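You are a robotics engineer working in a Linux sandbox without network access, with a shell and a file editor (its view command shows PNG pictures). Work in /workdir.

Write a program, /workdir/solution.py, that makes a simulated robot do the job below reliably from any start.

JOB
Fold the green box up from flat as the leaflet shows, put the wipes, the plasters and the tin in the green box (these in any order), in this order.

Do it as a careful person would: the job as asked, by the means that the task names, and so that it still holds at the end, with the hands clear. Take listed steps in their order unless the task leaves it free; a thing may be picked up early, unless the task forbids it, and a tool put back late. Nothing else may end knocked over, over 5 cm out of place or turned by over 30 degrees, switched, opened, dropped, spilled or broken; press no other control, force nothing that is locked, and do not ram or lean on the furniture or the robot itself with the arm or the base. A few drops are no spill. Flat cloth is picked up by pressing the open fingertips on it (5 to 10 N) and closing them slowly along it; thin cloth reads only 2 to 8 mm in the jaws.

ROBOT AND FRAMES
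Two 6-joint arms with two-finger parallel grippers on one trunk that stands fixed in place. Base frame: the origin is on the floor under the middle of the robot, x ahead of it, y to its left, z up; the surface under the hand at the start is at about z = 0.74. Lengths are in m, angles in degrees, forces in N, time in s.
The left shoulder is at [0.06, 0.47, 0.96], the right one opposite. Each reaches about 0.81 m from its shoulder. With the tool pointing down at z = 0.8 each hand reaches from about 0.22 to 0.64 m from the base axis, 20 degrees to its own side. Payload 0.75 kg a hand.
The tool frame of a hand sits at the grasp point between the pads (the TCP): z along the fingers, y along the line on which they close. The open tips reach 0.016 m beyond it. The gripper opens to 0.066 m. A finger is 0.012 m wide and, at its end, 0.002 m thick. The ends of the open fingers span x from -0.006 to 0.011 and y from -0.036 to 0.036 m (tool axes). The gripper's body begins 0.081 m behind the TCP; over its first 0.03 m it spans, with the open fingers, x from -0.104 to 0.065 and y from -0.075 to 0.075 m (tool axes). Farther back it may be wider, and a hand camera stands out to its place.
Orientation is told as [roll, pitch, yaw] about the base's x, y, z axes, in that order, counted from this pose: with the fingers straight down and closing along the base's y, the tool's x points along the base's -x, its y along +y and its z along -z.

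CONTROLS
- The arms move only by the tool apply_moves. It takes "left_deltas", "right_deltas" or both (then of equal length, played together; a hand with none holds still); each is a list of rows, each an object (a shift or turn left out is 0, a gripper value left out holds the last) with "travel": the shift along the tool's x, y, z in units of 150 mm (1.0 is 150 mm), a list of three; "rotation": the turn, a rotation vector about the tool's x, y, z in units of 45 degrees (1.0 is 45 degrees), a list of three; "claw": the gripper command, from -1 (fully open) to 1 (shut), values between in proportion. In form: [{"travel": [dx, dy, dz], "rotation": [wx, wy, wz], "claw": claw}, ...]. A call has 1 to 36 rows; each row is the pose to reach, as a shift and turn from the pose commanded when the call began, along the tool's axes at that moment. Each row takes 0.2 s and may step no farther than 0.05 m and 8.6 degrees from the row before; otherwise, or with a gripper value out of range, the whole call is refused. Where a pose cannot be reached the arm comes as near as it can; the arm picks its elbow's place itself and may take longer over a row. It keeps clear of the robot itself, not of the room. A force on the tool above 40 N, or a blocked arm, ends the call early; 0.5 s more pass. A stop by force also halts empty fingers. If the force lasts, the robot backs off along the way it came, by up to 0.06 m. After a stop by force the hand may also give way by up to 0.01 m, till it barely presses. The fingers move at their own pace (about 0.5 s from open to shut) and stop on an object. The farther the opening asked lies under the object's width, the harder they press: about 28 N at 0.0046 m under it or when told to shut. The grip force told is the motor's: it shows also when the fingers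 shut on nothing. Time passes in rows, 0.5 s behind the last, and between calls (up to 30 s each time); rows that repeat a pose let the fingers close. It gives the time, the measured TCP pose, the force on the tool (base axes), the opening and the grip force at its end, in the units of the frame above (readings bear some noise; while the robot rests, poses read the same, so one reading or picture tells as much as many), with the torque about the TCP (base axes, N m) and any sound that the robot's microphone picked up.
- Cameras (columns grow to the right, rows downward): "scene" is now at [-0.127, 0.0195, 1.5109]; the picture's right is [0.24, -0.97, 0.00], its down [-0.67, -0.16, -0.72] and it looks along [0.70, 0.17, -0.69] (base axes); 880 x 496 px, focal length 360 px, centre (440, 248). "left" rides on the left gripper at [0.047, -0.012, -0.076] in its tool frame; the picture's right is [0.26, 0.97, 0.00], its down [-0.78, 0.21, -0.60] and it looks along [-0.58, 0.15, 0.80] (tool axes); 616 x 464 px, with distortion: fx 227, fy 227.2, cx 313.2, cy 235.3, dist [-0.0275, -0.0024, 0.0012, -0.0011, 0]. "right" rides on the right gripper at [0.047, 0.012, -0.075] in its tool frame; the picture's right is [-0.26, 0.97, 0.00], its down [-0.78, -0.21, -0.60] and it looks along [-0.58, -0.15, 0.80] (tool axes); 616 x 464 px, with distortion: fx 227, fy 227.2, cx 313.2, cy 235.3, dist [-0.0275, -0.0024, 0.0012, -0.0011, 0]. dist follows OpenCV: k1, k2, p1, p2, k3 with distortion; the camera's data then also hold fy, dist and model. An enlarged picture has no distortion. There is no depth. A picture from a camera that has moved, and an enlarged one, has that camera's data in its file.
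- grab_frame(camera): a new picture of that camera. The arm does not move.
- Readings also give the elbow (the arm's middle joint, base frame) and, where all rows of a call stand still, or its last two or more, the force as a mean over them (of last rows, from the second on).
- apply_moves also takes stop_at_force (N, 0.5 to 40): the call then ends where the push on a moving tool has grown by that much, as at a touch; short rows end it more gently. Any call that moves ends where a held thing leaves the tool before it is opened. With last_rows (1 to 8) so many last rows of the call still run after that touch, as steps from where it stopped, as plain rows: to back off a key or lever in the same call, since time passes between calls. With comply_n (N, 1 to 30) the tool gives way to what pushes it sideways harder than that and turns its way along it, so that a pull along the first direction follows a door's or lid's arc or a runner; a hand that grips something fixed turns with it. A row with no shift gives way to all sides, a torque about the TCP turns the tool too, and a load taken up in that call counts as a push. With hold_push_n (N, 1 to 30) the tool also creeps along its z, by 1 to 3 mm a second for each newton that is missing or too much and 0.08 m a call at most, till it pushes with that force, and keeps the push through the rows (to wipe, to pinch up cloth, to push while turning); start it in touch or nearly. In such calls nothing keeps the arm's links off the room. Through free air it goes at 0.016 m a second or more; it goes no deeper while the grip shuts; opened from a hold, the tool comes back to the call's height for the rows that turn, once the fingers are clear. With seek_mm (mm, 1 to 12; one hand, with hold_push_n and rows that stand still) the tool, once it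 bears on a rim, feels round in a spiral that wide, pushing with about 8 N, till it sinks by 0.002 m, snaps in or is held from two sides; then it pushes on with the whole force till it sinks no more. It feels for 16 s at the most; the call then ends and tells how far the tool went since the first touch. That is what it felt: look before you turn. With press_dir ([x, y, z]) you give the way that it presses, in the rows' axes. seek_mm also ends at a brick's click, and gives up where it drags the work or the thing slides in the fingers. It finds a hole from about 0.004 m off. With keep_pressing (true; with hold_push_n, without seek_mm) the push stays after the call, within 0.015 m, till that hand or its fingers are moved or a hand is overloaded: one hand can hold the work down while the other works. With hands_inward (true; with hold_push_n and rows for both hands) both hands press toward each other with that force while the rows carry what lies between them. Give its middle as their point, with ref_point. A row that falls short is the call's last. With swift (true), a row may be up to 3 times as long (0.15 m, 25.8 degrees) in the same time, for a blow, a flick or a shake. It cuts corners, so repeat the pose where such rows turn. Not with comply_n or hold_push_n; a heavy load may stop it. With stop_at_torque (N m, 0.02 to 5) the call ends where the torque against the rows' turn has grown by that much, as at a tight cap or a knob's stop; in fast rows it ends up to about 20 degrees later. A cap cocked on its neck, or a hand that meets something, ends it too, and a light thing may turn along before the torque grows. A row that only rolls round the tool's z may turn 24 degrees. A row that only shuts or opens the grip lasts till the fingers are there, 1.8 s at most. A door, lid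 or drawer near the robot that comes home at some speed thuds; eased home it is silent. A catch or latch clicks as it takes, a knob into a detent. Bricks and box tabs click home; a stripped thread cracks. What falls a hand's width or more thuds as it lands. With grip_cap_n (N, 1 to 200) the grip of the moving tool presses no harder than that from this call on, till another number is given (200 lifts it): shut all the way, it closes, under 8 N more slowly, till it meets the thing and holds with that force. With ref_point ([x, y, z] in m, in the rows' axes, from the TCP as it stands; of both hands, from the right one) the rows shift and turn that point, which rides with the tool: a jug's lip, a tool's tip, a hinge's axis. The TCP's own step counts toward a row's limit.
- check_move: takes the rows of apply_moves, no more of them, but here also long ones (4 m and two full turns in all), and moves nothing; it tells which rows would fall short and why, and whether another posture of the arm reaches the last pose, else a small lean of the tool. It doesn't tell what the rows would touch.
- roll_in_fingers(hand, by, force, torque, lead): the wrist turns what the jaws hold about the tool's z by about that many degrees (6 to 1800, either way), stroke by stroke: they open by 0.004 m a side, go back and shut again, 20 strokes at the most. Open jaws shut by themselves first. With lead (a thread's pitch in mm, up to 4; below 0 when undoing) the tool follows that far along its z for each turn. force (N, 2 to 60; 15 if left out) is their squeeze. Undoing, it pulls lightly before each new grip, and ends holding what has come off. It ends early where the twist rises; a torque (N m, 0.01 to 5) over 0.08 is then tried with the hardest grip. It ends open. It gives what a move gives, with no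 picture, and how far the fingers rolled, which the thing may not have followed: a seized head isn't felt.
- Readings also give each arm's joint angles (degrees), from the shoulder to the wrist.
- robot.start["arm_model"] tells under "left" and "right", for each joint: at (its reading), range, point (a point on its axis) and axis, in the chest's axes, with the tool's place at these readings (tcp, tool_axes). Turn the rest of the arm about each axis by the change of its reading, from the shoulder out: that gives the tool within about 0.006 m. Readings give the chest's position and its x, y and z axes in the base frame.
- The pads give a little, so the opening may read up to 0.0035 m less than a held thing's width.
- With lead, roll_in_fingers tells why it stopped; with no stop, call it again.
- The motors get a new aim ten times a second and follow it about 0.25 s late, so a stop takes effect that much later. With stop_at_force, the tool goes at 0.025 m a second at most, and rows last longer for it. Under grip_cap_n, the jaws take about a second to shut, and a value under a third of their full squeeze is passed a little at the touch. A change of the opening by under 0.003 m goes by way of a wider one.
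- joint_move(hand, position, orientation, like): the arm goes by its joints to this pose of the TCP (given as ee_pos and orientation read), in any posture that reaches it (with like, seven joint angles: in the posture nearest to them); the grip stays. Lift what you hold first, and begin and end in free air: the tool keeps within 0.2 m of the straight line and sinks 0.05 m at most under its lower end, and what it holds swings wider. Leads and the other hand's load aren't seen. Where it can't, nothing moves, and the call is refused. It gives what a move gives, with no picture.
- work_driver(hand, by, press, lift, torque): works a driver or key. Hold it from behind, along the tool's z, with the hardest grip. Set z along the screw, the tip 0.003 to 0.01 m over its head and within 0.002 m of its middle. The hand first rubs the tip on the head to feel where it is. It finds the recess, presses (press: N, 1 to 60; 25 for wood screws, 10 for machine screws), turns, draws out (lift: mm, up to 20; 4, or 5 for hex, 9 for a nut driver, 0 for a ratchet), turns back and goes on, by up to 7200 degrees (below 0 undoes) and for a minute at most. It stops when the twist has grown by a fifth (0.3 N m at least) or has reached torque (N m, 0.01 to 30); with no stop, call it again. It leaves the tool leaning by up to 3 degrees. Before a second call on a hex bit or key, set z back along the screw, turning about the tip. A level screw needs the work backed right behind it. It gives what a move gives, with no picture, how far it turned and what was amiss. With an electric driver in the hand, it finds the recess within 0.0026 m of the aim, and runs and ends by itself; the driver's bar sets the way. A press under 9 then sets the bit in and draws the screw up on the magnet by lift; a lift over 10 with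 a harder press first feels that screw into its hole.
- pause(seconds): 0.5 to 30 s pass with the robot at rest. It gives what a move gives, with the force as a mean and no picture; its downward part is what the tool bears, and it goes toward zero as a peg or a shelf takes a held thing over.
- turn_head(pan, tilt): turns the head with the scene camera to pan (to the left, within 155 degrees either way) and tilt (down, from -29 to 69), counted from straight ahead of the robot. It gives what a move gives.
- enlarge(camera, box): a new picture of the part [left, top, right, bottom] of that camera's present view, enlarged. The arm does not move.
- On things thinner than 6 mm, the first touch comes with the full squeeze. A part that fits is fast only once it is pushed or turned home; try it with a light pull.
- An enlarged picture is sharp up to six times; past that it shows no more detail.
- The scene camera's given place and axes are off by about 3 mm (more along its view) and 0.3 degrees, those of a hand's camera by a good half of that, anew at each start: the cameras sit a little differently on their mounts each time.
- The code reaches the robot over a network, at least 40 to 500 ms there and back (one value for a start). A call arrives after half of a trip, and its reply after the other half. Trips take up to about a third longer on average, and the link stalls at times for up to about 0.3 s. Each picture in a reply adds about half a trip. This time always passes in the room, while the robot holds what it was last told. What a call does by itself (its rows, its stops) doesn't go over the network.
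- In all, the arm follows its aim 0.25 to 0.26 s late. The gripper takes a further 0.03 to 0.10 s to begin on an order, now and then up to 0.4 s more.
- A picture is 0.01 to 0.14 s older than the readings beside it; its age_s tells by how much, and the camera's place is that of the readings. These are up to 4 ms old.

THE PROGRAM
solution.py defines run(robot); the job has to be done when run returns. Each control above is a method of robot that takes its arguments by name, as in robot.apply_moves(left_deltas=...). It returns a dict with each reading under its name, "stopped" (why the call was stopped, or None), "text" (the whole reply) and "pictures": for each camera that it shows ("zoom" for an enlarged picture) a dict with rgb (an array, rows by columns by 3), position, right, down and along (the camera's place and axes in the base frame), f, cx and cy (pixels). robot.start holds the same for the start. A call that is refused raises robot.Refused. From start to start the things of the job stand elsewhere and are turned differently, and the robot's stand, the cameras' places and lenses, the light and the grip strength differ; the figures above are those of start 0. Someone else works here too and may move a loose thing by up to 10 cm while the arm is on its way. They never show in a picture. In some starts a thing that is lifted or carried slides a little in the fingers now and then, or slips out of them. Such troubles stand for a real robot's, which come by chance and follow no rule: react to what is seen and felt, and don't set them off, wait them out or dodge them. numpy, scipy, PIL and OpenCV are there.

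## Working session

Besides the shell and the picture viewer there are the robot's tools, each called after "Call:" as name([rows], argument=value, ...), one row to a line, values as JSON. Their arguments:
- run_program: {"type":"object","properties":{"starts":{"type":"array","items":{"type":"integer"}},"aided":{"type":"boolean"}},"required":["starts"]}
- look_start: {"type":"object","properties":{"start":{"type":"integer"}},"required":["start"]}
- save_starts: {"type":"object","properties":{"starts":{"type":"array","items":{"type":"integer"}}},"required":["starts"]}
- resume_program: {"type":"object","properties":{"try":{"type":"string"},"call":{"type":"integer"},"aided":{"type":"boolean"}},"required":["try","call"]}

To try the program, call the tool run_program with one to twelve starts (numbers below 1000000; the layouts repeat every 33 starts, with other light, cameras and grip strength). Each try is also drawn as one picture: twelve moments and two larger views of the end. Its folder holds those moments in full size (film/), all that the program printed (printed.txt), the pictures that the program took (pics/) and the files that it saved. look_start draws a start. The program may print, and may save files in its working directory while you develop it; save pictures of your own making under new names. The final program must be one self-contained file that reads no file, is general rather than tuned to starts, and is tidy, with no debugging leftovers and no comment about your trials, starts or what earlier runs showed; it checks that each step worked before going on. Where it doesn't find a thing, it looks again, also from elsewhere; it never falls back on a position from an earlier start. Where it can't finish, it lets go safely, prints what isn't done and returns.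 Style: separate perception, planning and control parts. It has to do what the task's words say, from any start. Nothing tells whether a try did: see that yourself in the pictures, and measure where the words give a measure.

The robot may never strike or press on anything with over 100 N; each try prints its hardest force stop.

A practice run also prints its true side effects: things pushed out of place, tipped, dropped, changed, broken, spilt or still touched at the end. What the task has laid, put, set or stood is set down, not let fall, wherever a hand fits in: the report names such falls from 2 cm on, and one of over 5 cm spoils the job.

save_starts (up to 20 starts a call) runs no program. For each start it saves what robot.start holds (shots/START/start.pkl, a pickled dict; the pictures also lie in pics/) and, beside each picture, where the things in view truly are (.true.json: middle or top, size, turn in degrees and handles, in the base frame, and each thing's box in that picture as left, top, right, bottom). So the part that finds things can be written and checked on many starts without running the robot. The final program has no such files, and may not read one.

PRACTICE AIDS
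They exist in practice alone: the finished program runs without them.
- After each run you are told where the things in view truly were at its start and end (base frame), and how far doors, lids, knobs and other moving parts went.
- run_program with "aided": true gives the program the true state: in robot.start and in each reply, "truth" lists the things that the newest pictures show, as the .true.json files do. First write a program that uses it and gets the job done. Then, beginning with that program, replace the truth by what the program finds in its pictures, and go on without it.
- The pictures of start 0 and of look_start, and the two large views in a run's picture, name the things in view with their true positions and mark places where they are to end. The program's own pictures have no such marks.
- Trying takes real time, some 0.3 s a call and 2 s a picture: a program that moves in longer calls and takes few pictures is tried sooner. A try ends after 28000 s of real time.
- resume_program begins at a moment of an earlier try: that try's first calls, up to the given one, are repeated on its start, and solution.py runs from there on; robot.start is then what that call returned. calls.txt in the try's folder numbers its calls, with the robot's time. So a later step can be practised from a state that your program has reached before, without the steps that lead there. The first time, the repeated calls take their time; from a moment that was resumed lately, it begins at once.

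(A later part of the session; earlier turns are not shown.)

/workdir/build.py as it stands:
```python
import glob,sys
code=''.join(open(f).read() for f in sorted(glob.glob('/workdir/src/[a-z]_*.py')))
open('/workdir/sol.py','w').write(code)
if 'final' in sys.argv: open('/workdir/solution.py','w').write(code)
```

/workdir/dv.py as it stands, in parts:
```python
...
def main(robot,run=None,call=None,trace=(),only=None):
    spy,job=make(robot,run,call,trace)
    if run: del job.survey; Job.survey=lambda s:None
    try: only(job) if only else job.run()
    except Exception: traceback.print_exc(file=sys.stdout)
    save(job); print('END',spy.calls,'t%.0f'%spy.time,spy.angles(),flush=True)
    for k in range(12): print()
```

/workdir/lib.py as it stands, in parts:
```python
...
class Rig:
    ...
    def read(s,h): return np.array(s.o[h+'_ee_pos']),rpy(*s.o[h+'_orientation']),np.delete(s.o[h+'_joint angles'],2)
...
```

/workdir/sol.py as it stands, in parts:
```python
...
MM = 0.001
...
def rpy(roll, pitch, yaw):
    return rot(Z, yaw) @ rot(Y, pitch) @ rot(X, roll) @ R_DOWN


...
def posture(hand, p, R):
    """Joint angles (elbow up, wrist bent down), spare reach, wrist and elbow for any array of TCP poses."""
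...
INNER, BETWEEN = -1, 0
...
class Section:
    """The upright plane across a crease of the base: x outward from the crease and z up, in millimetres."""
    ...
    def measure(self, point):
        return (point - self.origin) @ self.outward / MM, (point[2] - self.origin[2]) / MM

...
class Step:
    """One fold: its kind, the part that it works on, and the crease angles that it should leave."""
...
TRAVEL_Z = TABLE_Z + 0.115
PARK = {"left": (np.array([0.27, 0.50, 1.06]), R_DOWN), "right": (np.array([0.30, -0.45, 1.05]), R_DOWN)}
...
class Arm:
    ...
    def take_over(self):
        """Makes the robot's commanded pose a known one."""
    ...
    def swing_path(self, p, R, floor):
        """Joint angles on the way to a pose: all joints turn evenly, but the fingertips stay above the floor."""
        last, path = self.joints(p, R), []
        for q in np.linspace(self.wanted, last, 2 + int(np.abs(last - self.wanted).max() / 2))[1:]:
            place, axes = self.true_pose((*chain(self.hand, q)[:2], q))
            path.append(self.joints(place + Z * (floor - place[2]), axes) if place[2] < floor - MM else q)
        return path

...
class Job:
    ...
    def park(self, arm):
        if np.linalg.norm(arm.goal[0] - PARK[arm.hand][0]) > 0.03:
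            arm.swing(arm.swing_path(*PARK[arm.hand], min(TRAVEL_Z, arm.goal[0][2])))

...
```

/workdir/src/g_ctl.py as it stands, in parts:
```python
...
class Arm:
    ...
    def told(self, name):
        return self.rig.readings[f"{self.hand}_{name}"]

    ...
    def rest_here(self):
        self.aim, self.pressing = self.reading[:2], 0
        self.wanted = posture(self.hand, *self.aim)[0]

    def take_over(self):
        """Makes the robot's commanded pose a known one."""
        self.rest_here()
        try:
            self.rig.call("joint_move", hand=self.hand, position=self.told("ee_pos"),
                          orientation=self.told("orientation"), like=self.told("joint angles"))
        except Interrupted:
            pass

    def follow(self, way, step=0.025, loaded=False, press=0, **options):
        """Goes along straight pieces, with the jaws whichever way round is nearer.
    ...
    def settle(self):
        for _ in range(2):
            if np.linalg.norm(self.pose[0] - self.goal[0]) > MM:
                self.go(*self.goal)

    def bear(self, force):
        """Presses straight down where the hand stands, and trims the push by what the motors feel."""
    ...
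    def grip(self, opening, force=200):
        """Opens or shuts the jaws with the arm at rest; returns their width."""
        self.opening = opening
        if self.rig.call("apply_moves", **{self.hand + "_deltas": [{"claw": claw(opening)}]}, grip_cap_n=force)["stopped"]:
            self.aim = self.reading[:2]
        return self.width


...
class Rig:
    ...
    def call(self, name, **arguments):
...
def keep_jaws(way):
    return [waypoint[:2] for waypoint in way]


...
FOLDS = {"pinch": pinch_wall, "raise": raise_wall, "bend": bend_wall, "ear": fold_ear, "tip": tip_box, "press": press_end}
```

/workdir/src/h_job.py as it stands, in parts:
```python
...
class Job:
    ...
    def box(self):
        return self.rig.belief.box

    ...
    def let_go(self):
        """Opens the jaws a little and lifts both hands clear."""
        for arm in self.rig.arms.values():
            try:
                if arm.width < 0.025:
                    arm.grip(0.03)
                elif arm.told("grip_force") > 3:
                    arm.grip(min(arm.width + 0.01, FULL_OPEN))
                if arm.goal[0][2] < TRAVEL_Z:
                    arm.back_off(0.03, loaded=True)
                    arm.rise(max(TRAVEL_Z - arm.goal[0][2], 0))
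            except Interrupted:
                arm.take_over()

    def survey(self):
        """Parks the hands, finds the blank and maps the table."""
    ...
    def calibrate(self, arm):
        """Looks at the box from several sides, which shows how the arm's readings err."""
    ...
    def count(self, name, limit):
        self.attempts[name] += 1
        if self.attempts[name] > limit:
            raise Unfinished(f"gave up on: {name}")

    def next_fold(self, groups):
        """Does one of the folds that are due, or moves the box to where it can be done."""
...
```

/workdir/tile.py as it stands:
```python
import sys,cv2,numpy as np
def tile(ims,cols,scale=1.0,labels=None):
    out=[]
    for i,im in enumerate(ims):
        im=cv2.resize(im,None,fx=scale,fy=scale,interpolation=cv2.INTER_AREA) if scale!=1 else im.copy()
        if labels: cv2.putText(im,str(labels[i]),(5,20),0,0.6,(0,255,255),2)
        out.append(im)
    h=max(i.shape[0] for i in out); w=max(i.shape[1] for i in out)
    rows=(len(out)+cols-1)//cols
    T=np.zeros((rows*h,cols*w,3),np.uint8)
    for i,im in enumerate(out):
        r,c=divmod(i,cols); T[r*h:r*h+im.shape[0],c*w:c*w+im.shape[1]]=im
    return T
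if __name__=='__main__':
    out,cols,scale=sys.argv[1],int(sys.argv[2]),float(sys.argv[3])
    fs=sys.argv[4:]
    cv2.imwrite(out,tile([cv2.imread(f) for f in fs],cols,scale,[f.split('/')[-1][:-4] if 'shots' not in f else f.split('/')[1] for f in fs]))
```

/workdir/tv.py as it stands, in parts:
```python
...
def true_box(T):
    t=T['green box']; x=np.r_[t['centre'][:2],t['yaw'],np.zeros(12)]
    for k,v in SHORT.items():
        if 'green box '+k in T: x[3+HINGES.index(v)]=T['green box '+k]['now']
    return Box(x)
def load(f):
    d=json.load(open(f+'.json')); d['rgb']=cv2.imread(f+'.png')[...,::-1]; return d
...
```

```bash
cd /workdir; for s in 6 14; do grep -v "^   see" runs/060_start$s/printed.txt | cut -c1-150 | head -32; done; cat runs/060_start0/calls.txt | cut -c1-300
```

```text
  calib left [ 0.3  0.1  0.  -1.6 -1.   1.2 -3.  -2.3 -0.8  0.3 -0.2 -0.1]
19 t34 move {'x': 65} -> [362. 169.  88.] | (510,50,-92) 
33 t58 move {'x': 0} -> [425. 225.  94.] | (438,121,-86) 
46 t85 pinch F  | (431,187,-83) 
62 t121 pinch F  | (436,190,-82) 
  !! 74 [('stopped in row 2 (left hand)', 'the force on the tool passed its limit at 40 N (the readings are from after the stop); the commanded pose i
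Step interrupted: stopped in row 2 (left hand): the force on the tool passed its limit at 40 N (the readings are from after the stop); the commanded p
78 t148 pinch F  | (430,191,-81) B19
94 t181 raise F  | (425,191,-79) B31
107 t201 raise F  | (409,187,-80) B36
  !! 116 [('stopped in row 14 (left hand)', 'the held thing left the tool; the commanded pose is now the measured one')]
121 t223 bend F  | (401,186,-80) B58
136 t251 move {'wall': 'F'} -> [390. 248. 189.] | (402,188,-81) B77
147 t270 pinch B  | (385,246,9) B76
162 t298 pinch B  | (384,251,8) F20 B76
177 t325 raise B  | (383,255,7) F32 B76
190 t346 raise B  | (380,269,7) F38 B76
  !! 198 [('stopped in row 14 (left hand)', 'the held thing left the tool; the commanded pose is now the measured one')]
203 t366 bend B  | (378,280,7) F58 B75
217 t392 ear LB  | (378,281,8) F77 B75
230 t421 ear RB  | (373,266,15) F77 RF77 B75
247 t453 ear LF  | (386,255,7) F77 LF76 RF76 B75
250 t469 ear LF  | (386,255,7) F77 LF76 RF76 B75
264 t498 ear RB  | (384,262,3) F77 LF76 RF76 B74 RB78
Step interrupted: no card between the fingers
277 t518 move {'wall': 'B'} -> [373.  97.  78.] | (384,262,3) F77 LF76 RF76 B74 RB78
290 t543 ear RF  | (372,102,-101) F76 LF76 RF76 B74 RB78
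304 t571 ear LB  | (375,97,-98) F76 LF76 RF76 B75 LB79 RB78
Step interrupted: no card between the fingers
317 t590 tip R {'wall': 'B'} | (375,97,-98) F76 LF76 RF76 B75 LB79 RB78
331 t624 move {'wall': 'B'} -> [472. 187.  67.] | (377,98,-98) F75 LF76 RF76 B73 LB78 RB78 Lo44
345 t650 tip L {'wall': 'B'} | (473,188,-113) F71 LF76 RF76 B73 LB78 RB78 Lo44
  calib left [-0.4 -0.1 -0.2  3.7 -2.2  2.  -2.3  5.4  0.4  0.  -0.   0.2]
19 t27 pinch B  | (303,196,-57) 
34 t51 pinch B  | (303,201,-56) 
49 t73 pinch B  | (302,200,-56) B19
65 t96 raise B  | (300,199,-55) B30
77 t111 bend B  | (290,194,-56) B56
92 t134 move {'wall': 'B'} -> [399. 239. -41.] | (289,194,-56) B76
104 t154 pinch F  | (391,240,-41) B76
119 t184 pinch F  | (385,237,-41) B76
132 t205 pinch F  | (383,236,-41) B76
148 t229 pinch F  | (380,234,-42) F7 B76
160 t249 pinch F  | (380,233,-42) F23 B76
175 t271 raise F  | (383,234,-42) F34 B76
187 t287 bend B  | (389,241,-41) F55 B75
203 t310 bend F  | (386,238,-41) F55 B79
219 t334 ear LB  | (385,234,-41) F76 B79
234 t357 ear RB  | (397,236,-35) F76 B79 LB77
248 t380 ear RF  | (398,247,-39) F76 B80 LB76 RB77
262 t409 ear LF  | (390,243,-35) F75 RF78 B79 LB76 RB77
276 t433 move {'wall': 'F'} -> [396. 160. -99.] | (390,235,-39) F73 LF78 RF77 B79 LB76 RB77
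289 t450 tip L {'wall': 'F'} | (390,161,-98) F73 LF77 RF77 B79 LB76 RB77
301 t475 move {'wall': 'F'} -> [ 503.  133. -128.] | (391,163,-98) F72 LF76 RF77 B75 LB76 RB77 Lo44
315 t498 tip R {'wall': 'F'} | (496,134,-128) F71 LF76 RF77 B75 LB76 RB77 Lo44
329 t520 move {'wall': 'F'} -> [413. 101. -83.] | (497,132,-128) F70 LF76 RF77 B74 LB76 RB76 Lo44 Ro44
342 t536 tuck L {'lean': 15} | (407,101,-82) F69 LF76 RF77 B74 LB76 RB76 Lo44 Ro44
  calib right [-0.5 -0.2  0.1  1.5  0.7  2.   4.  -2.3  3.5  0.   0.2 -0.2]
  !! 398 [('stopped in row 2 (left hand)', 'the held thing left the tool; the commanded pose is now the measured one')]
  !! 402 [('heard', 'click, click')]
409 t626 move {'wall': 'B'} -> [357.  52.  53.] | (412,97,-82) F87? LF90 RF81 B87 LB90 RB81 Lo90 Lt80 Li99 Ro34
422 t651 tuck R {'lean': 15} | (353,53,53) F87 LF90 RF81 B87 LB90 RB81 Lo90 Lt80 Li99 Ro35
  !! 447 [('stopped in row 2 (left hand)', 'the held thing left the tool; the commanded pose is now the measured one')]
  !! 451 [('stopped in row 1 (left hand)', 'the held thing left the tool; the commanded pose is now the measured one')]
1 1.0 s joint_move
2 2.7 s apply_moves
3 4.0 s joint_move
4 9.7 s apply_moves
```

View /workdir/runs/060_start0/film.png

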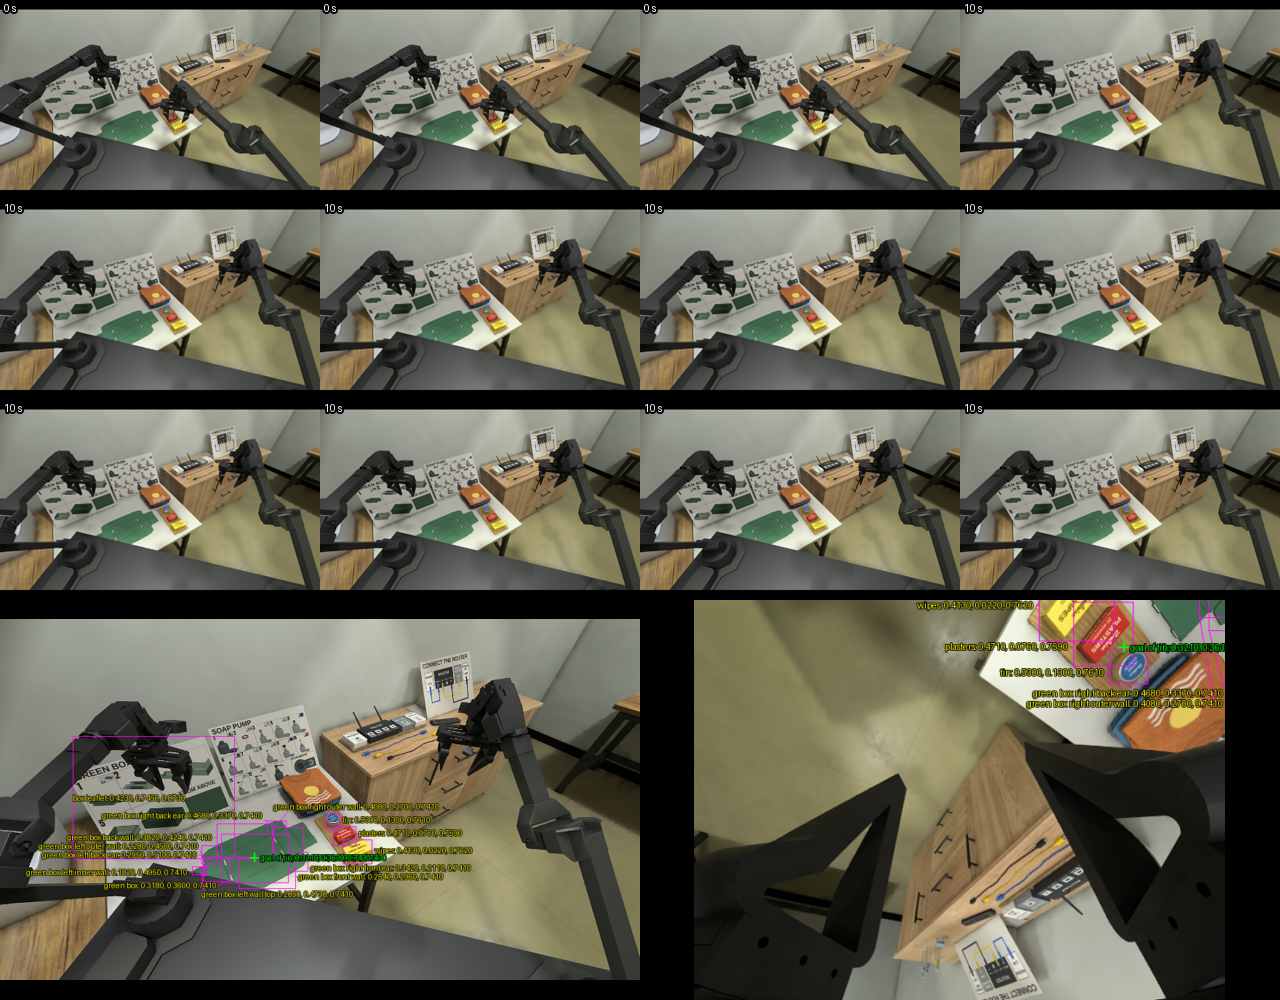

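```bash
cd /workdir && python3 - <<'EOF'
import pickle,numpy as np
from sol import *
d=pickle.load(open('runs/060_start0/st/4.pkl','rb'))
print(d['readings']['text'][:1500])
st=pickle.load(open('shots/0/start.pkl','rb'))
class R:
    start=st
    class Refused(Exception): pass
    def joint_move(s,**k): return dict(st,stopped=None)
    def apply_moves(s,**k):
        for i,r in enumerate(k['right_deltas']): print(i+1,np.round(np.array(r['travel'])*150),np.round(np.array(r['rotation'])*45,1))
        return dict(st,stopped=None)
j=Job(R()); a=j.right; a.take_over()
path=a.swing_path(*PARK['right'],TRAVEL_Z)
print(np.round(path[::4],0))
j.park(a)
EOF
```

```text
time: 9.7
left_ee_pos: [0.2729, 0.4993, 1.0761]
left_orientation: [0.1, 0.2, -0.2]
left_wrist_force: [-0.2, -0.1, 0.3]
left_wrist_torque: [0.02, 0.0, 0.02]
left_gripper_width: 0.0662
left_grip_force: 0.2
left_joint angles: [-7.7, -27.1, 0.0, 113.0, -0.1, 94.3, -7.9]
left_elbow: [-0.0218, 0.457, 1.2518]
right_ee_pos: [0.4838, -0.1918, 1.1013]
right_orientation: [1.4, -2.0, -0.2]
right_wrist_force: [-3.2, -1.8, -3.3]
right_wrist_torque: [-0.03, 0.02, 0.0]
right_gripper_width: 0.066
right_grip_force: 0.1
right_joint angles: [33.3, 48.9, 0.0, 2.2, 0.1, 126.6, 33.5]
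right_elbow: [0.2825, -0.325, 1.1108]
right joints allow a turn about the tool's z of: [0.0, 0.0]
chest position: [0.0, -0.0001, 0.96]
chest axes: [[1.0, 0.0, 0.0], [0.0, 1.0, 0.0], [0.0, 0.0, 1.0]]
head pan, tilt: [13.7, 43.7]
stops so far: 1
stopped in row 21 (right hand): the arm was blocked; the commanded pose is now the measured one
[[ 65.  54.  15.   0. 112.  65.]
 [ 60.  48.  23.   0. 110.  60.]
 [ 55.  42.  31.   0. 108.  55.]
 [ 50.  35.  39.   0. 107.  50.]
 [ 45.  29.  47.   0. 105.  45.]
 [ 40.  23.  55.   0. 103.  40.]
 [ 35.  16.  63.   0. 101.  35.]
 [ 30.  10.  71.   0. 100.  30.]
 [ 25.   4.  79.   0.  98.  25.]
 [ 20.  -3.  87.   0.  96.  20.]
 [ 15.  -9.  95.   0.  94.  15.]
 [ 10. -15. 103.   0.  93.  10.]
 [  5. -22. 111.   0.  91.   5.]]
1 [-20. -17. -34.] [-2.4 -1.2 -0. ]
2 [-38. -34. -44.] [-2.4 -1.2 -0. ]
3 [-55. -53. -54.] [-2.3 -1.3  0. ]
4 [-70. -73. -63.] [-2.3 -1.4  0. ]
5 [-83. -94. -71.] [-2.2 -1.5  0. ]
6 [ -95. -115.  -79.] [-2.2 -1.5  0. ]
7 [-105. -138.  -86.] [-2.1 -1.6  0.1]
8 [-113. -161.  -92.] [-2.1 -1.6  0.1]
9 [-120. -184.  -98.] [-2.  -1.7  0.1]
10 [-124. -208. -103.] [-1.9 -1.7  0.1]
11 [-127. -232. -106.] [-1.8 -1.7  0.1]
12 [-128. -256. -110.] [-1.8 -1.8  0.1]
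13 [-127. -279. -112.] [-1.7 -1.8  0.1]
14 [-125. -302. -113.] [-1.6 -1.8  0.2]
15 [-118. -336. -114.] [-1.5 -1.8  0.2]
16 [-107. -368. -112.] [-1.3 -1.8  0.2]
17 [ -94. -398. -109.] [-1.2 -1.8  0.2]
18 [ -78. -426. -104.] [-1.1 -1.7  0.2]
19 [ -59. -451.  -96.] [-1.  -1.7  0.2]
20 [ -38. -474.  -87.] [-0.9 -1.6  0.3]
21 [ -16. -493.  -75.] [-0.8 -1.6  0.3]
```

```bash
cd /workdir && python3 - <<'EOF'
def sub(f,a,b,n=1):
    s=open(f).read(); assert s.count(a)>=1,(f,a); open(f,'w').write(s.replace(a,b,n))
g='src/g_ctl.py'
sub(g,'''    def take_over(self):
        """Makes the robot's commanded pose a known one."""
        self.rest_here()
        try:
            self.rig.call("joint_move", hand=self.hand, position=self.told("ee_pos"),
                          orientation=self.told("orientation"), like=self.told("joint angles"))
        except Interrupted:
            pass
''','''    def take_over(self, position=None):
        """Makes the commanded pose a known one, with the elbow up: the present one, or pointing down elsewhere."""
        position, angles = (self.told("ee_pos"), self.told("orientation")) if position is None else (position, [0, 0, 0])
        aim = np.array(position), rpy(*angles)
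        q = posture(self.hand, *aim)[0]
        try:
            stopped = self.rig.call("joint_move", hand=self.hand, position=list(position), orientation=angles,
                                    like=list(np.insert(q, 2, 0)))["stopped"]
        except Interrupted:
            stopped = True
        self.rest_here()
        if not stopped:
            self.aim, self.wanted = aim, q
''')
sub('src/h_job.py','''            arm.take_over()
            self.park(arm)
        ahead''','''            arm.take_over(PARK[arm.hand][0])
            self.park(arm)
        ahead''')
EOF
python3 build.py
cat > xp.py <<'EOF'
"""pinch experiments"""
from dv import *
def fingers(arm,sec):
    p,R=arm.pose; s=np.sign(R[:,1]@sec.outward); d=R[:,1]*s*arm.width/2
    return 'in(%.1f,%.1f) out(%.1f,%.1f)'%(*sec.measure(p-d),*sec.measure(p+d))
def wrench(arm): return np.r_[arm.told('wrist_force'),arm.told('wrist_torque')]
def stat(arm,box,wall,tag):
    spy=arm.rig.robot; sec=Section(box,wall); w=wrench(arm); t=true_box(spy.T)
    if not hasattr(box,'t0'): box.t0=t.p
    print('  %-6s'%tag,'w%.1f g%.0f'%(arm.width*1000,arm.told('grip_force')),fingers(arm,sec),'Fz%.0f Fo%.0f Fa%.0f T%.2f'%(w[2],w[:3]@sec.outward,w[:3]@sec.axis,w[3:]@sec.axis),'card%+.0f'%((t.p-box.t0)@sec.outward*1000),spy.angles().split(')')[1])
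VARIANTS=[]
def pinch2(arm,box,wall):
    v=dict(press=24,cap=12,top=44,roll0=-2.5 if box.angle[wall]<10 else -.5,inset=3,width=66); v.update(VARIANTS.pop(0) if VARIANTS else {}); press,cap,top,roll0,inset,width=v.values()
    sec=Section(box,wall); st=lambda tag:stat(arm,box,wall,tag)
    hold=lambda z,r=roll0,w=width:sec.hold(INNER,-inset,z,r,w)
    arm.follow([hold(40),hold(6)]); arm.settle(); st('hover'); arm.go(*hold(1.4),loaded=True); arm.bear(press); st('press')
    w=arm.grip(0,cap)/MM; st('shut')
    if w>45:
        rs=np.linspace(roll0,top,16)[1:]
        for part in np.split(rs,3): arm.follow(keep_jaws(hold(1.4,r,w-2) for r in part),press=press); st('r%.0f'%part[-1])
    else: top=roll0
    arm.follow([hold(4,top,w)[:2],hold(8,top,66),hold(8,top,66)],loaded=True)
    arm.follow([hold(25,top/2,66),hold(70,0,66)]); print('  ->',arm.rig.robot.angles())
def passes(job,fn,n=4,limit=45):
    sol.FOLDS['pinch']=fn
    for k in range(n):
        todo=[[Step('pinch',w,{w:min(job.box.angle[w]+17,38)})] for w in sorted('FB',key=lambda w:-job.box.angle[w]) if job.box.angle[w]<limit]
        if not todo: break
        job.next_fold(todo)
def fresh(job): job.survey(); job.calibrate(job.left)
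EOF
cat > solution.py <<'EOF'
import sys; sys.path.insert(0,'/workdir')
import dv,xp,sol
def go(j): xp.fresh(j); xp.passes(j,xp.pinch2,4)
def run(robot): dv.main(robot,only=go)
EOF
```

```text
(no output)
```

Call:
run_program(starts=[0,14,20], aided=true)

```text
start 0: the program ran to its end; ended at 141 s after 81 calls; force stops 0; side effects: none; picture: runs/061_start0/film.png
truly, at the start (base frame, m): green box middle [0.318, 0.36, 0.741], turned -45.0 degrees; wipes middle [0.413, 0.022, 0.762], turned -51.0 degrees; green box inside top [0.321, 0.363, 0.743], turned -45.0 degrees; plasters middle [0.471, 0.076, 0.759], turned -48.0 degrees; tin middle [0.53, 0.13, 0.761], turned -47.0 degrees; green box right front ear middle [0.342, 0.211, 0.741], turned to 0.0 degrees (shut 90.0, open 0.0); small bamboo board middle [0.475, 0.079, 0.743], turned -47.0 degrees; green box back wall middle [0.382, 0.424, 0.741], turned to 0.0 degrees (shut 90.0, open 0.0); green box right inner wall middle [0.454, 0.225, 0.741], turned to 0.0 degrees (shut 90.0, open 0.0); green box right wall top middle [0.431, 0.247, 0.741], turned to 0.0 degrees (shut 90.0, open 0.0); green box left back ear middle [0.295, 0.51, 0.741], turned to 0.0 degrees (shut 90.0, open 0.0); green box front wall middle [0.254, 0.296, 0.741], turned to 0.0 degrees (shut 90.0, open 0.0); green box left outer wall middle [0.228, 0.45, 0.741], turned to 0.0 degrees (shut 90.0, open 0.0); green box right outer wall middle [0.408, 0.27, 0.741], turned to 0.0 degrees (shut 90.0, open 0.0); green box right back ear middle [0.468, 0.337, 0.741], turned to 0.0 degrees (shut 90.0, open 0.0); green box left wall top middle [0.205, 0.473, 0.741], turned to 0.0 degrees (shut 90.0, open 0.0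)
truly, at the end (base frame, m): green box middle [0.32, 0.367, 0.741], turned -43.0 degrees; wipes middle [0.413, 0.022, 0.762], turned -51.0 degrees; green box inside top [0.323, 0.37, 0.743], turned -43.0 degrees; plasters middle [0.471, 0.076, 0.759], turned -48.0 degrees; tin middle [0.53, 0.13, 0.761], turned -47.0 degrees; green box back wall middle [0.381, 0.432, 0.752], turned to 20.1 degrees (shut 90.0, open 0.0); green box right back ear middle [0.47, 0.348, 0.751], turned to 0.0 degrees (shut 90.0, open 0.0); green box left back ear middle [0.291, 0.515, 0.751], turned to 0.0 degrees (shut 90.0, open 0.0); green box right outer wall middle [0.414, 0.28, 0.742], turned to 0.2 degrees (shut 90.0, open 0.0); green box left outer wall middle [0.227, 0.454, 0.742], turned to 0.2 degrees (shut 90.0, open 0.0); green box right wall top middle [0.437, 0.258, 0.742], turned to 0.0 degrees (shut 90.0, open 0.0); green box front wall middle [0.259, 0.301, 0.742], turned to 0.1 degrees (shut 90.0, open 0.0); green box left wall top middle [0.204, 0.476, 0.742], turned to -0.1 degrees (shut 90.0, open 0.0); green box right inner wall middle [0.461, 0.236, 0.742], turned to -0.0 degrees (shut 90.0, open 0.0); green box right front ear middle [0.349, 0.219, 0.742], turned to 0.0 degrees (shut 90.0, open 0.0); green box left inner wall middle [0.18, 0.498, 0.742], turned to -0.0 degrees (shut 90.0, open 0.0)
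truly, parts that move: green box right front ear turns from 90 (shut) to 0 (open) degrees: 0 at the start, 0 to 0 on the way, 0 at the end; green box back wall turns from 90 (shut) to 0 (open) degrees: 0 at the start, 0 to 48.3 on the way, 20.1 at the end; green box right inner wall turns from 90 (shut) to 0 (open) degrees: 0 at the start, 0 to 0 on the way, -0 at the end; green box right wall top turns from 90 (shut) to 0 (open) degrees: 0 at the start, 0 to 0 on the way, 0 at the end; green box left back ear turns from 90 (shut) to 0 (open) degrees: 0 at the start, 0 to 0 on the way, 0 at the end; green box front wall turns from 90 (shut) to 0 (open) degrees: 0 at the start, 0 to 0.1 on the way, 0.1 at the end; green box left outer wall turns from 90 (shut) to 0 (open) degrees: 0 at the start, 0 to 0.2 on the way, 0.2 at the end; green box right outer wall turns from 90 (shut) to 0 (open) degrees: 0 at the start, 0 to 0.3 on the way, 0.2 at the end
b left [-0.2 -0.  -0.3  1.6 -3.   1.6 -6.   1.9  0.7 -0.1  0.1  0.1]
17 t26 pinch B  | (318,360,-45) 
   see 20 sl s216 d0.07 err 5.9 -0.3 0.1 
  hover  w66.2 g0 in(-3.4,5.4) out(62.7,2.5) Fz-1 Fo-1 Fa-0 T0.08 card+0  
  press  w66.0 g0 in(-1.5,2.6) out(64.5,0.0) Fz22 Fo-1 Fa0 T-0.78 card+0  
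  shut   w59.3 g11 in(-0.6,2.3) out(58.7,-0.3) Fz28 Fo-3 Fa-0 T-1.02 card+0  
  r13    w46.5 g0 in(2.1,2.9) out(47.4,13.3) Fz3 Fo-0 Fa2 T-0.01 card+1  
  r28    w0.0 g0 in(19.4,7.3) out(19.4,7.3) Fz0 Fo-0 Fa-1 T-0.03 card+2  
  r44    w0.0 g22 in(14.9,13.4) out(14.9,13.4) Fz0 Fo1 Fa3 T-0.07 card+2  
  -> (319,362,-45) 
   see 35 sl s214 d0.08 err 5.6 -0.3 0.3 
35 t58 pinch B  | (319,362,-45) 
   see 38 sl s215 d0.07 err 5.8 -0.2 0.2 
  hover  w66.1 g0 in(-2.6,6.3) out(63.4,3.5) Fz-0 Fo-2 Fa-2 T0.02 card+0  
  press  w65.3 g0 in(-1.8,2.4) out(63.4,-0.4) Fz27 Fo-1 Fa-1 T-0.26 card+0  
  shut   w59.9 g10 in(-0.9,2.7) out(59.0,0.0) Fz27 Fo-2 Fa-2 T-0.05 card+1  
  r13    w37.6 g0 in(3.0,3.5) out(39.6,11.7) Fz1 Fo1 Fa0 T0.01 card+1  
  r28    w0.0 g22 in(17.4,6.5) out(17.4,6.5) Fz1 Fo0 Fa-0 T-0.01 card+1  
  r44    w0.0 g22 in(13.1,12.1) out(13.1,12.1) Fz1 Fo1 Fa1 T-0.08 card+1  
  -> (320,363,-44) 
   see 51 sl s219 d0.07 err 5.6 -0.2 -0.5 
51 t86 pinch B  | (320,363,-44) 
   see 54 sl s218 d0.07 err 5.7 -0.1 -0.5 
  hover  w66.0 g0 in(-2.4,6.5) out(63.5,3.8) Fz2 Fo1 Fa0 T-0.03 card+0  
  press  w66.0 g0 in(-2.4,2.7) out(63.5,-0.1) Fz26 Fo-0 Fa-1 T0.38 card+0  
  shut   w60.8 g10 in(-0.2,2.6) out(60.6,-0.0) Fz26 Fo-0 Fa-1 T-0.71 card+2  
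  r13    w60.1 g10 in(0.0,2.8) out(58.6,16.3) Fz15 Fo3 Fa-0 T-0.66 card+1  B17
  r28    w12.9 g0 in(10.8,4.2) out(22.3,10.2) Fz1 Fo0 Fa1 T-0.06 card+6  B4
  r44    w0.1 g16 in(12.6,13.4) out(12.6,13.5) Fz1 Fo0 Fa0 T-0.08 card+6  B4
  -> (323,369,-43) B4
   see 65 sl s220 d0.06 err 5.6 -0.6 -0.5 
65 t112 pinch B  | (323,369,-43) B4
   see 68 sl s219 d0.06 err 5.7 -0.6 -0.5 
  hover  w66.0 g0 in(-2.9,6.7) out(63.0,3.7) Fz-2 Fo1 Fa2 T-0.01 card+0  B4
  press  w66.0 g0 in(-1.4,2.5) out(64.5,-0.1) Fz24 Fo-0 Fa0 T-0.64 card+0  B4
  shut   w59.5 g10 in(-0.2,2.5) out(59.3,-0.1) Fz30 Fo-0 Fa0 T-0.99 card+1  B4
  r13    w58.8 g10 in(0.1,3.1) out(57.4,16.5) Fz13 Fo4 Fa2 T-0.54 card+1  B20
  r28    w54.9 g11 in(1.2,3.8) out(49.5,30.0) Fz24 Fo2 Fa-1 T-0.71 card-1  B33
  r44    w54.9 g11 in(0.1,4.2) out(39.8,42.1) Fz24 Fo2 Fa1 T-0.54 card-1  B48
  -> (320,367,-43) B20
   see 81 sl s210 d0.07 err 6.5 -0.3 -0.1 
END 81 t139 (320,367,-43) B20

start 14: the program ran to its end; ended at 119 s after 83 calls; force stops 0; side effects: none; picture: runs/061_start14/film.png
truly, at the start (base frame, m): green box middle [0.303, 0.196, 0.741], turned -57.0 degrees; wipes middle [0.599, -0.086, 0.762], turned 126.0 degrees; green box inside top [0.306, 0.199, 0.743], turned -57.0 degrees; plasters middle [0.537, -0.137, 0.759], turned 129.0 degrees; tin middle [0.475, -0.188, 0.761], turned 130.0 degrees; green box back wall middle [0.379, 0.245, 0.741], turned to 0.0 degrees (shut 90.0, open 0.0); green box right back ear middle [0.444, 0.141, 0.741], turned to 0.0 degrees (shut 90.0, open 0.0); green box right outer wall middle [0.372, 0.089, 0.741], turned to 0.0 degrees (shut 90.0, open 0.0); green box front wall middle [0.227, 0.148, 0.741], turned to 0.0 degrees (shut 90.0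, open 0.0); green box left back ear middle [0.312, 0.347, 0.741], turned to 0.0 degrees (shut 90.0, open 0.0); green box right wall top middle [0.389, 0.062, 0.741], turned to 0.0 degrees (shut 90.0, open 0.0); green box left outer wall middle [0.234, 0.304, 0.741], turned to 0.0 degrees (shut 90.0, open 0.0); green box right front ear middle [0.294, 0.045, 0.741], turned to 0.0 degrees (shut 90.0, open 0.0); green box right inner wall middle [0.406, 0.035, 0.741], turned to 0.0 degrees (shut 90.0, open 0.0); green box left wall top middle [0.217, 0.331, 0.741], turned to 0.0 degrees (shut 90.0, open 0.0); green box left front ear middle [0.162, 0.251, 0.741], turned to 0.0 degrees (shut 90.0, open 0.0)
truly, at the end (base frame, m): green box middle [0.309, 0.216, 0.741], turned -54.0 degrees; wipes middle [0.599, -0.086, 0.762], turned 126.0 degrees; green box inside top [0.312, 0.218, 0.743], turned -54.0 degrees; plasters middle [0.537, -0.137, 0.759], turned 129.0 degrees; tin middle [0.475, -0.188, 0.761], turned 130.0 degrees; green box back wall middle [0.38, 0.269, 0.752], turned to 21.3 degrees (shut 90.0, open 0.0); green box right back ear middle [0.452, 0.169, 0.752], turned to 0.0 degrees (shut 90.0, open 0.0); green box left back ear middle [0.307, 0.366, 0.752], turned to 0.0 degrees (shut 90.0, open 0.0); green box right outer wall middle [0.384, 0.113, 0.742], turned to 0.2 degrees (shut 90.0, open 0.0); green box left outer wall middle [0.233, 0.319, 0.742], turned to 0.4 degrees (shut 90.0, open 0.0); green box right wall top middle [0.404, 0.087, 0.742], turned to 0.0 degrees (shut 90.0, open 0.0); green box front wall middle [0.236, 0.162, 0.742], turned to 0.1 degrees (shut 90.0, open 0.0); green box left wall top middle [0.214, 0.345, 0.742],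 turned to -0.1 degrees (shut 90.0, open 0.0); green box right inner wall middle [0.422, 0.062, 0.742], turned to 0.0 degrees (shut 90.0, open 0.0); green box right front ear middle [0.309, 0.065, 0.742], turned to 0.1 degrees (shut 90.0, open 0.0); green box left inner wall middle [0.195, 0.37, 0.742], turned to -0.0 degrees (shut 90.0, open 0.0)
truly, parts that move: green box back wall turns from 90 (shut) to 0 (open) degrees: 0 at the start, 0 to 50.8 on the way, 21.3 at the end; green box right back ear turns from 90 (shut) to 0 (open) degrees: 0 at the start, 0 to 0 on the way, 0 at the end; green box right outer wall turns from 90 (shut) to 0 (open) degrees: 0 at the start, 0 to 0.2 on the way, 0.2 at the end; green box front wall turns from 90 (shut) to 0 (open) degrees: 0 at the start, 0 to 0.1 on the way, 0.1 at the end; green box left back ear turns from 90 (shut) to 0 (open) degrees: 0 at the start, 0 to 0 on the way, 0 at the end; green box right wall top turns from 90 (shut) to 0 (open) degrees: 0 at the start, 0 to 0.1 on the way, 0 at the end; green box left outer wall turns from 90 (shut) to 0 (open) degrees: 0 at the start, 0 to 0.5 on the way, 0.4 at the end; green box right front ear turns from 90 (shut) to 0 (open) degrees: 0 at the start, 0 to 0.1 on the way, 0.1 at the end
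ft [-0.4 -0.2 -0.1  3.6 -2.2  2.  -2.1  5.3  0.4  0.  -0.   0.2]
17 t22 pinch B  | (303,196,-57) 
   see 20 sl s212 d0.06 err 3.1 0.2 -0.7 
  hover  w66.0 g0 in(-3.3,6.2) out(62.6,3.3) Fz-1 Fo1 Fa3 T-0.03 card+0  
  press  w66.0 g0 in(-2.2,3.0) out(63.8,0.3) Fz26 Fo1 Fa2 T-0.19 card+0  
  shut   w60.8 g10 in(0.1,3.0) out(60.8,0.3) Fz25 Fo-0 Fa2 T-0.09 card+3  
  r13    w59.0 g9 in(0.0,3.2) out(57.6,16.1) Fz12 Fo4 Fa4 T-0.56 card+1  B16
  r28    w32.3 g0 in(1.8,3.7) out(30.4,18.8) Fz15 Fo-0 Fa4 T-0.19 card+1  
  r44    w0.0 g26 in(13.3,8.8) out(13.3,8.8) Fz2 Fo-1 Fa-2 T-0.08 card+8  
  -> (305,203,-56) 
   see 35 sl s212 d0.06 err 2.7 -0.9 -0.7 
35 t48 pinch B  | (305,203,-56) 
   see 38 sl s213 d0.06 err 2.9 -1.0 -0.7 
  hover  w65.7 g0 in(-1.8,5.9) out(63.8,3.1) Fz1 Fo0 Fa0 T-0.03 card+0  
  press  w65.7 g0 in(-2.0,3.1) out(63.6,0.5) Fz26 Fo1 Fa0 T-0.05 card+0  
  shut   w60.7 g10 in(0.9,3.1) out(61.5,0.6) Fz25 Fo1 Fa-1 T-0.74 card+2  
  r13    w58.0 g10 in(1.8,3.6) out(58.3,16.5) Fz12 Fo5 Fa2 T-0.52 card+1  B18
  r28    w38.3 g0 in(3.7,3.5) out(37.6,21.3) Fz15 Fo2 Fa3 T-0.25 card-1  B3
  r44    w8.2 g0 in(10.3,7.4) out(16.4,13.0) Fz1 Fo0 Fa-2 T-0.11 card+5  B3
  -> (305,208,-55) B3
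   see 51 sl s211 d0.06 err 3.2 -1.4 -0.5 
51 t71 pinch B  | (305,208,-55) B3
   see 54 sl s213 d0.06 err 3.4 -1.3 -0.5 
  hover  w66.1 g0 in(-3.6,5.5) out(62.5,2.6) Fz-0 Fo-1 Fa-2 T-0.05 card+0  B3
  press  w65.8 g0 in(-2.7,3.3) out(63.1,0.5) Fz27 Fo-1 Fa-2 T0.58 card+0  B3
  shut   w61.0 g10 in(0.1,3.1) out(61.0,0.6) Fz26 Fo-0 Fa1 T-0.57 card+2  B3
  r13    w60.0 g8 in(0.4,3.4) out(58.9,16.8) Fz10 Fo5 Fa4 T-0.45 card+1  B20
  r28    w24.3 g0 in(3.9,4.2) out(25.4,15.5) Fz9 Fo-3 Fa3 T-0.10 card+2  B5
  r44    w0.1 g26 in(13.3,10.0) out(13.4,10.0) Fz1 Fo-0 Fa-2 T-0.08 card+8  B5
  -> (309,216,-54) B5
   see 66 sl s214 d0.06 err 3.6 -1.8 -0.7 
66 t93 pinch B  | (309,216,-54) B5
   see 69 sl s217 d0.05 err 3.8 -1.8 -0.7 
  hover  w66.1 g0 in(-2.8,6.3) out(63.2,3.6) Fz1 Fo1 Fa1 T-0.05 card+0  B5
  press  w65.9 g0 in(-2.7,3.2) out(63.1,0.4) Fz30 Fo0 Fa-2 T1.04 card+0  B5
  shut   w60.8 g10 in(1.6,3.2) out(62.4,0.6) Fz31 Fo2 Fa-0 T-0.15 card+4  B5
  r13    w59.0 g10 in(0.6,3.3) out(58.1,16.3) Fz15 Fo5 Fa2 T-0.63 card+1  B21
  r28    w57.6 g10 in(0.9,4.1) out(51.7,31.3) Fz26 Fo5 Fa3 T-0.58 card+1  B37
  r44    w54.7 g10 in(3.0,4.6) out(42.8,42.1) Fz23 Fo5 Fa1 T-0.40 card+1  B51
  -> (309,216,-54) B21
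   see 83 sl s214 d0.05 err 3.5 -1.7 0.1 
END 83 t118 (309,216,-54) B21

start 20: the program ran to its end; ended at 107 s after 79 calls; force stops 1, the hardest at 40 N; side effects: none; picture: runs/061_start20/film.png
truly, at the start (base frame, m): green box middle [0.281, 0.18, 0.741], turned -8.0 degrees; wipes middle [0.438, -0.088, 0.762], turned -49.0 degrees; green box inside top [0.282, 0.183, 0.743], turned -8.0 degrees; plasters middle [0.495, -0.031, 0.759], turned -45.0 degrees; tin middle [0.551, 0.025, 0.761], turned -45.0 degrees; green box front wall middle [0.269, 0.09, 0.741], turned to 0.0 degrees (shut 90.0, open 0.0); green box right front ear middle [0.39, 0.074, 0.741], turned to 0.0 degrees (shut 90.0, open 0.0); green box back wall middle [0.294, 0.269, 0.741], turned to 0.0 degrees (shut 90.0, open 0.0); green box right outer wall middle [0.408, 0.161, 0.741], turned to 0.0 degrees (shut 90.0, open 0.0); green box right back ear middle [0.415, 0.25, 0.741], turned to 0.0 degrees (shut 90.0, open 0.0); green box left outer wall middle [0.155, 0.198, 0.741], turned to 0.0 degrees (shut 90.0, open 0.0); small bamboo board middle [0.498, -0.028, 0.743], turned -45.0 degrees; green box right wall top middle [0.44, 0.157, 0.741], turned to 0.0 degrees (shut 90.0, open 0.0); green box left front ear middle [0.148, 0.109, 0.741], turned to 0.0 degrees (shut 90.0, open 0.0); green box left back ear middle [0.173, 0.285, 0.741], turned to 0.0 degrees (shut 90.0, open 0.0); green box right inner wall middle [0.471, 0.152, 0.741], turned to 0.0 degrees (shut 90.0, open 0.0)
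truly, at the end (base frame, m): green box middle [0.285, 0.17, 0.742], turned -11.0 degrees; wipes middle [0.438, -0.088, 0.762], turned -49.0 degrees; green box inside top [0.285, 0.174, 0.743], turned -11.0 degrees; plasters middle [0.495, -0.031, 0.759], turned -45.0 degrees; tin middle [0.551, 0.025, 0.761], turned -45.0 degrees; green box back wall middle [0.301, 0.256, 0.755], turned to 27.7 degrees (shut 90.0, open 0.0); green box right back ear middle [0.421, 0.232, 0.754], turned to 0.0 degrees (shut 90.0, open 0.0); green box right outer wall middle [0.41, 0.146, 0.742], turned to 0.8 degrees (shut 90.0, open 0.0); green box front wall middle [0.267, 0.081, 0.742], turned to -0.0 degrees (shut 90.0, open 0.0); green box right wall top middle [0.442, 0.14, 0.742], turned to -0.1 degrees (shut 90.0, open 0.0); green box right front ear middle [0.388, 0.06, 0.742], turned to 0.1 degrees (shut 90.0, open 0.0); green box right inner wall middle [0.473, 0.134, 0.743], turned to -0.1 degrees (shut 90.0, open 0.0); small bamboo board middle [0.498, -0.028, 0.743], turned -45.0 degrees; orange t-shirt middle [0.685, 0.145, 0.792], its own corners (two of the hem, then the upper outer ends) [[0.744, 0.241, 0.795], [0.796, 0.186, 0.79], [0.753, 0.118, 0.791], [0.66, 0.212, 0.793]], the middle of its top edge [0.761, 0.226, 0.791], 28% lying open; folded blue t-shirt middle [0.702, 0.154, 0.75], turned -46.0 degrees; folded blue t-shirt middle [0.698, 0.144, 0.771], turned -44.0 degrees
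truly, parts that move: green box front wall turns from 90 (shut) to 0 (open) degrees: 0 at the start, 0 to 0.1 on the way, -0 at the end; green box right front ear turns from 90 (shut) to 0 (open) degrees: 0 at the start, 0 to 0.1 on the way, 0.1 at the end; green box back wall turns from 90 (shut) to 0 (open) degrees: 0 at the start, 0 to 59.1 on the way, 27.7 at the end; green box right outer wall turns from 90 (shut) to 0 (open) degrees: 0 at the start, 0 to 0.8 on the way, 0.8 at the end; green box right back ear turns from 90 (shut) to 0 (open) degrees: 0 at the start, 0 to 0 on the way, 0 at the end; green box left outer wall turns from 90 (shut) to 0 (open) degrees: 0 at the start, 0 to 0 on the way, 0 at the end; green box right wall top turns from 90 (shut) to 0 (open) degrees: 0 at the start, -0.1 to 0 on the way, -0.1 at the end; green box left front ear turns from 90 (shut) to 0 (open) degrees: 0 at the start, 0 to 0 on the way, 0 at the end
-6 T-1.90 card+2  B57
  -> (284,171,-10) B25
   see 66 sl s188 d0.05 err -1.0 3.6 0.1 
66 t88 pinch B  | (284,171,-10) B25
   see 69 sl s191 d0.05 err -0.9 3.5 0.1 
  hover  w66.0 g0 in(-3.2,5.5) out(62.8,4.8) Fz2 Fo-0 Fa0 T0.04 card+0  B25
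  press  w65.9 g0 in(-3.1,1.7) out(62.8,1.0) Fz27 Fo1 Fa-1 T-0.89 card-1  B25
  shut   w52.8 g11 in(-0.8,1.5) out(52.0,0.6) Fz25 Fo-5 Fa1 T-0.70 card+1  B25
  r14    w52.0 g10 in(-1.0,2.1) out(49.4,14.9) Fz24 Fo5 Fa-5 T-1.19 card+1  B42
  r29    w52.5 g12 in(0.6,2.5) out(46.5,27.9) Fz26 Fo7 Fa-4 T-1.44 card+1  B51
  r44    w53.0 g13 in(2.2,2.3) out(40.6,38.9) Fz30 Fo12 Fa-7 T-1.92 card+1  B59
  !! 79 [('stopped in row 2 (left hand)', 'the force on the tool passed its limit at 40 N (the readings are from after the stop); the commanded pose is now the measured one')]
Traceback (most recent call last):
  File "/workdir/dv.py", line 84, in main
    try: only(job) if only else job.run()
         ~~~~^^^^^
  File "solution.py", line 3, in go
    def go(j): xp.fresh(j); xp.passes(j,xp.pinch2,4)
                            ~~~~~~~~~^^^^^^^^^^^^^^^
  File "/workdir/xp.py", line 29, in passes
    job.next_fold(todo)
    ~~~~~~~~~~~~~^^^^^^
  File "/workdir/dv.py", line 51, in g
    r=f(*a,**k)
  File "/workdir/sol.py", line 1591, in next_fold
    self.tuck(step, ways) if step.kind == "tuck" else self.fold(step, ways[0])
                                                      ~~~~~~~~~^^^^^^^^^^^^^^^
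  File "/workdir/dv.py", line 51, in g
    r=f(*a,**k)
  File "/workdir/sol.py", line 1543, in fold
    FOLDS[step.kind](self.left, self.box, step.part, **way.options)
    ~~~~~~~~~~~~~~~~^^^^^^^^^^^^^^^^^^^^^^^^^^^^^^^^^^^^^^^^^^^^^^^
  File "/workdir/xp.py", line 22, in pinch2
    arm.follow([hold(4,top,w)[:2],hold(8,top,66),hold(8,top,66)],loaded=True)
    ~~~~~~~~~~^^^^^^^^^^^^^^^^^^^^^^^^^^^^^^^^^^^^^^^^^^^^^^^^^^^^^^^^^^^^^^^
  File "/workdir/sol.py", line 1056, in follow
    self.play(rows, loaded or press > 0, press, options)
    ~~~~~~~~~^^^^^^^^^^^^^^^^^^^^^^^^^^^^^^^^^^^^^^^^^^^
  File "/workdir/sol.py", line 1119, in play
    done += self.send(aims[done:done + 36], options)
            ~~~~~~~~~^^^^^^^^^^^^^^^^^^^^^^^^^^^^^^^
  File "/workdir/sol.py", line 1139, in send
    raise Interrupted(reply["stopped"])
sol.Interrupted: stopped in row 2 (left hand): the force on the tool passed its limit at 40 N (the readings are from after the stop); the commanded pose is now the measured one
END 79 t107 (285,170,-11) B28
```

```bash
cd /workdir && cat >> xp.py <<'EOF'
def probe(arm,box,wall):
    v=dict(press=24,cap=12,roll0=-2.5,inset=3,top=9); u=VARIANTS.pop(0); v.update(u); press,cap,roll0,inset,top=v.values()
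    sec=Section(box,wall); spy=arm.rig.robot; out=[]
    def st(tag):
        w=wrench(arm); a=spy.T['green box %s wall'%{'F':'front','B':'back'}[wall]]
        out.append('%s w%.1f Fz%.0f T%.1f'%(tag,arm.width*1000,w[2],w[3:]@sec.axis)+(' a%.1f'%true_box(spy.T).angle[wall] if tag>'q' else ''))
    hold=lambda z,r=roll0,w=66:sec.hold(INNER,-inset,z,r,w)
    arm.follow([hold(40),hold(7)]); arm.settle(); arm.go(*hold(1.4),loaded=True); arm.bear(press); st('p')
    w=arm.grip(0,cap)/MM; st('g')
    if w>45:
        arm.follow(keep_jaws(hold(1.4,r,w-2) for r in (3,top)),press=press); st('r')
        spy.pause(seconds=3); arm.rig.readings=spy.pause(seconds=.5); st('w')
        arm.follow(keep_jaws(hold(1.4,r,w-2) for r in (3,0)),press=press)
    arm.go(*hold(4,0,w)[:2],loaded=True); arm.follow([hold(8,0),hold(8,0),hold(70,0)])
    print(u,' | '.join(out))
def probes(job,vs):
    VARIANTS[:]=vs; sol.FOLDS['pinch']=probe; Job.count=lambda *a:None
    import builtins; P=builtins.print
    dvp=lambda *a,**k:None if str(a[0]).startswith('   see') or 'pinch' in a else P(*a,**k)
    import dv; dv.print=dvp
    while VARIANTS: job.next_fold([[Step('pinch','B',{'B':0})]])
EOF
cat > solution.py <<'EOF'
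import sys; sys.path.insert(0,'/workdir')
import dv,xp,sol
V=[{},dict(roll0=-3.3),dict(roll0=-4.1),dict(roll0=-1.7),dict(roll0=-3.3,cap=7),dict(roll0=-3.3,cap=18),dict(roll0=-3.3,inset=6),dict(roll0=-3.3,inset=6,cap=7)]
def go(j): xp.fresh(j); xp.probes(j,V)
def run(robot): dv.main(robot,only=go)
EOF
```

```text
(no output)
```

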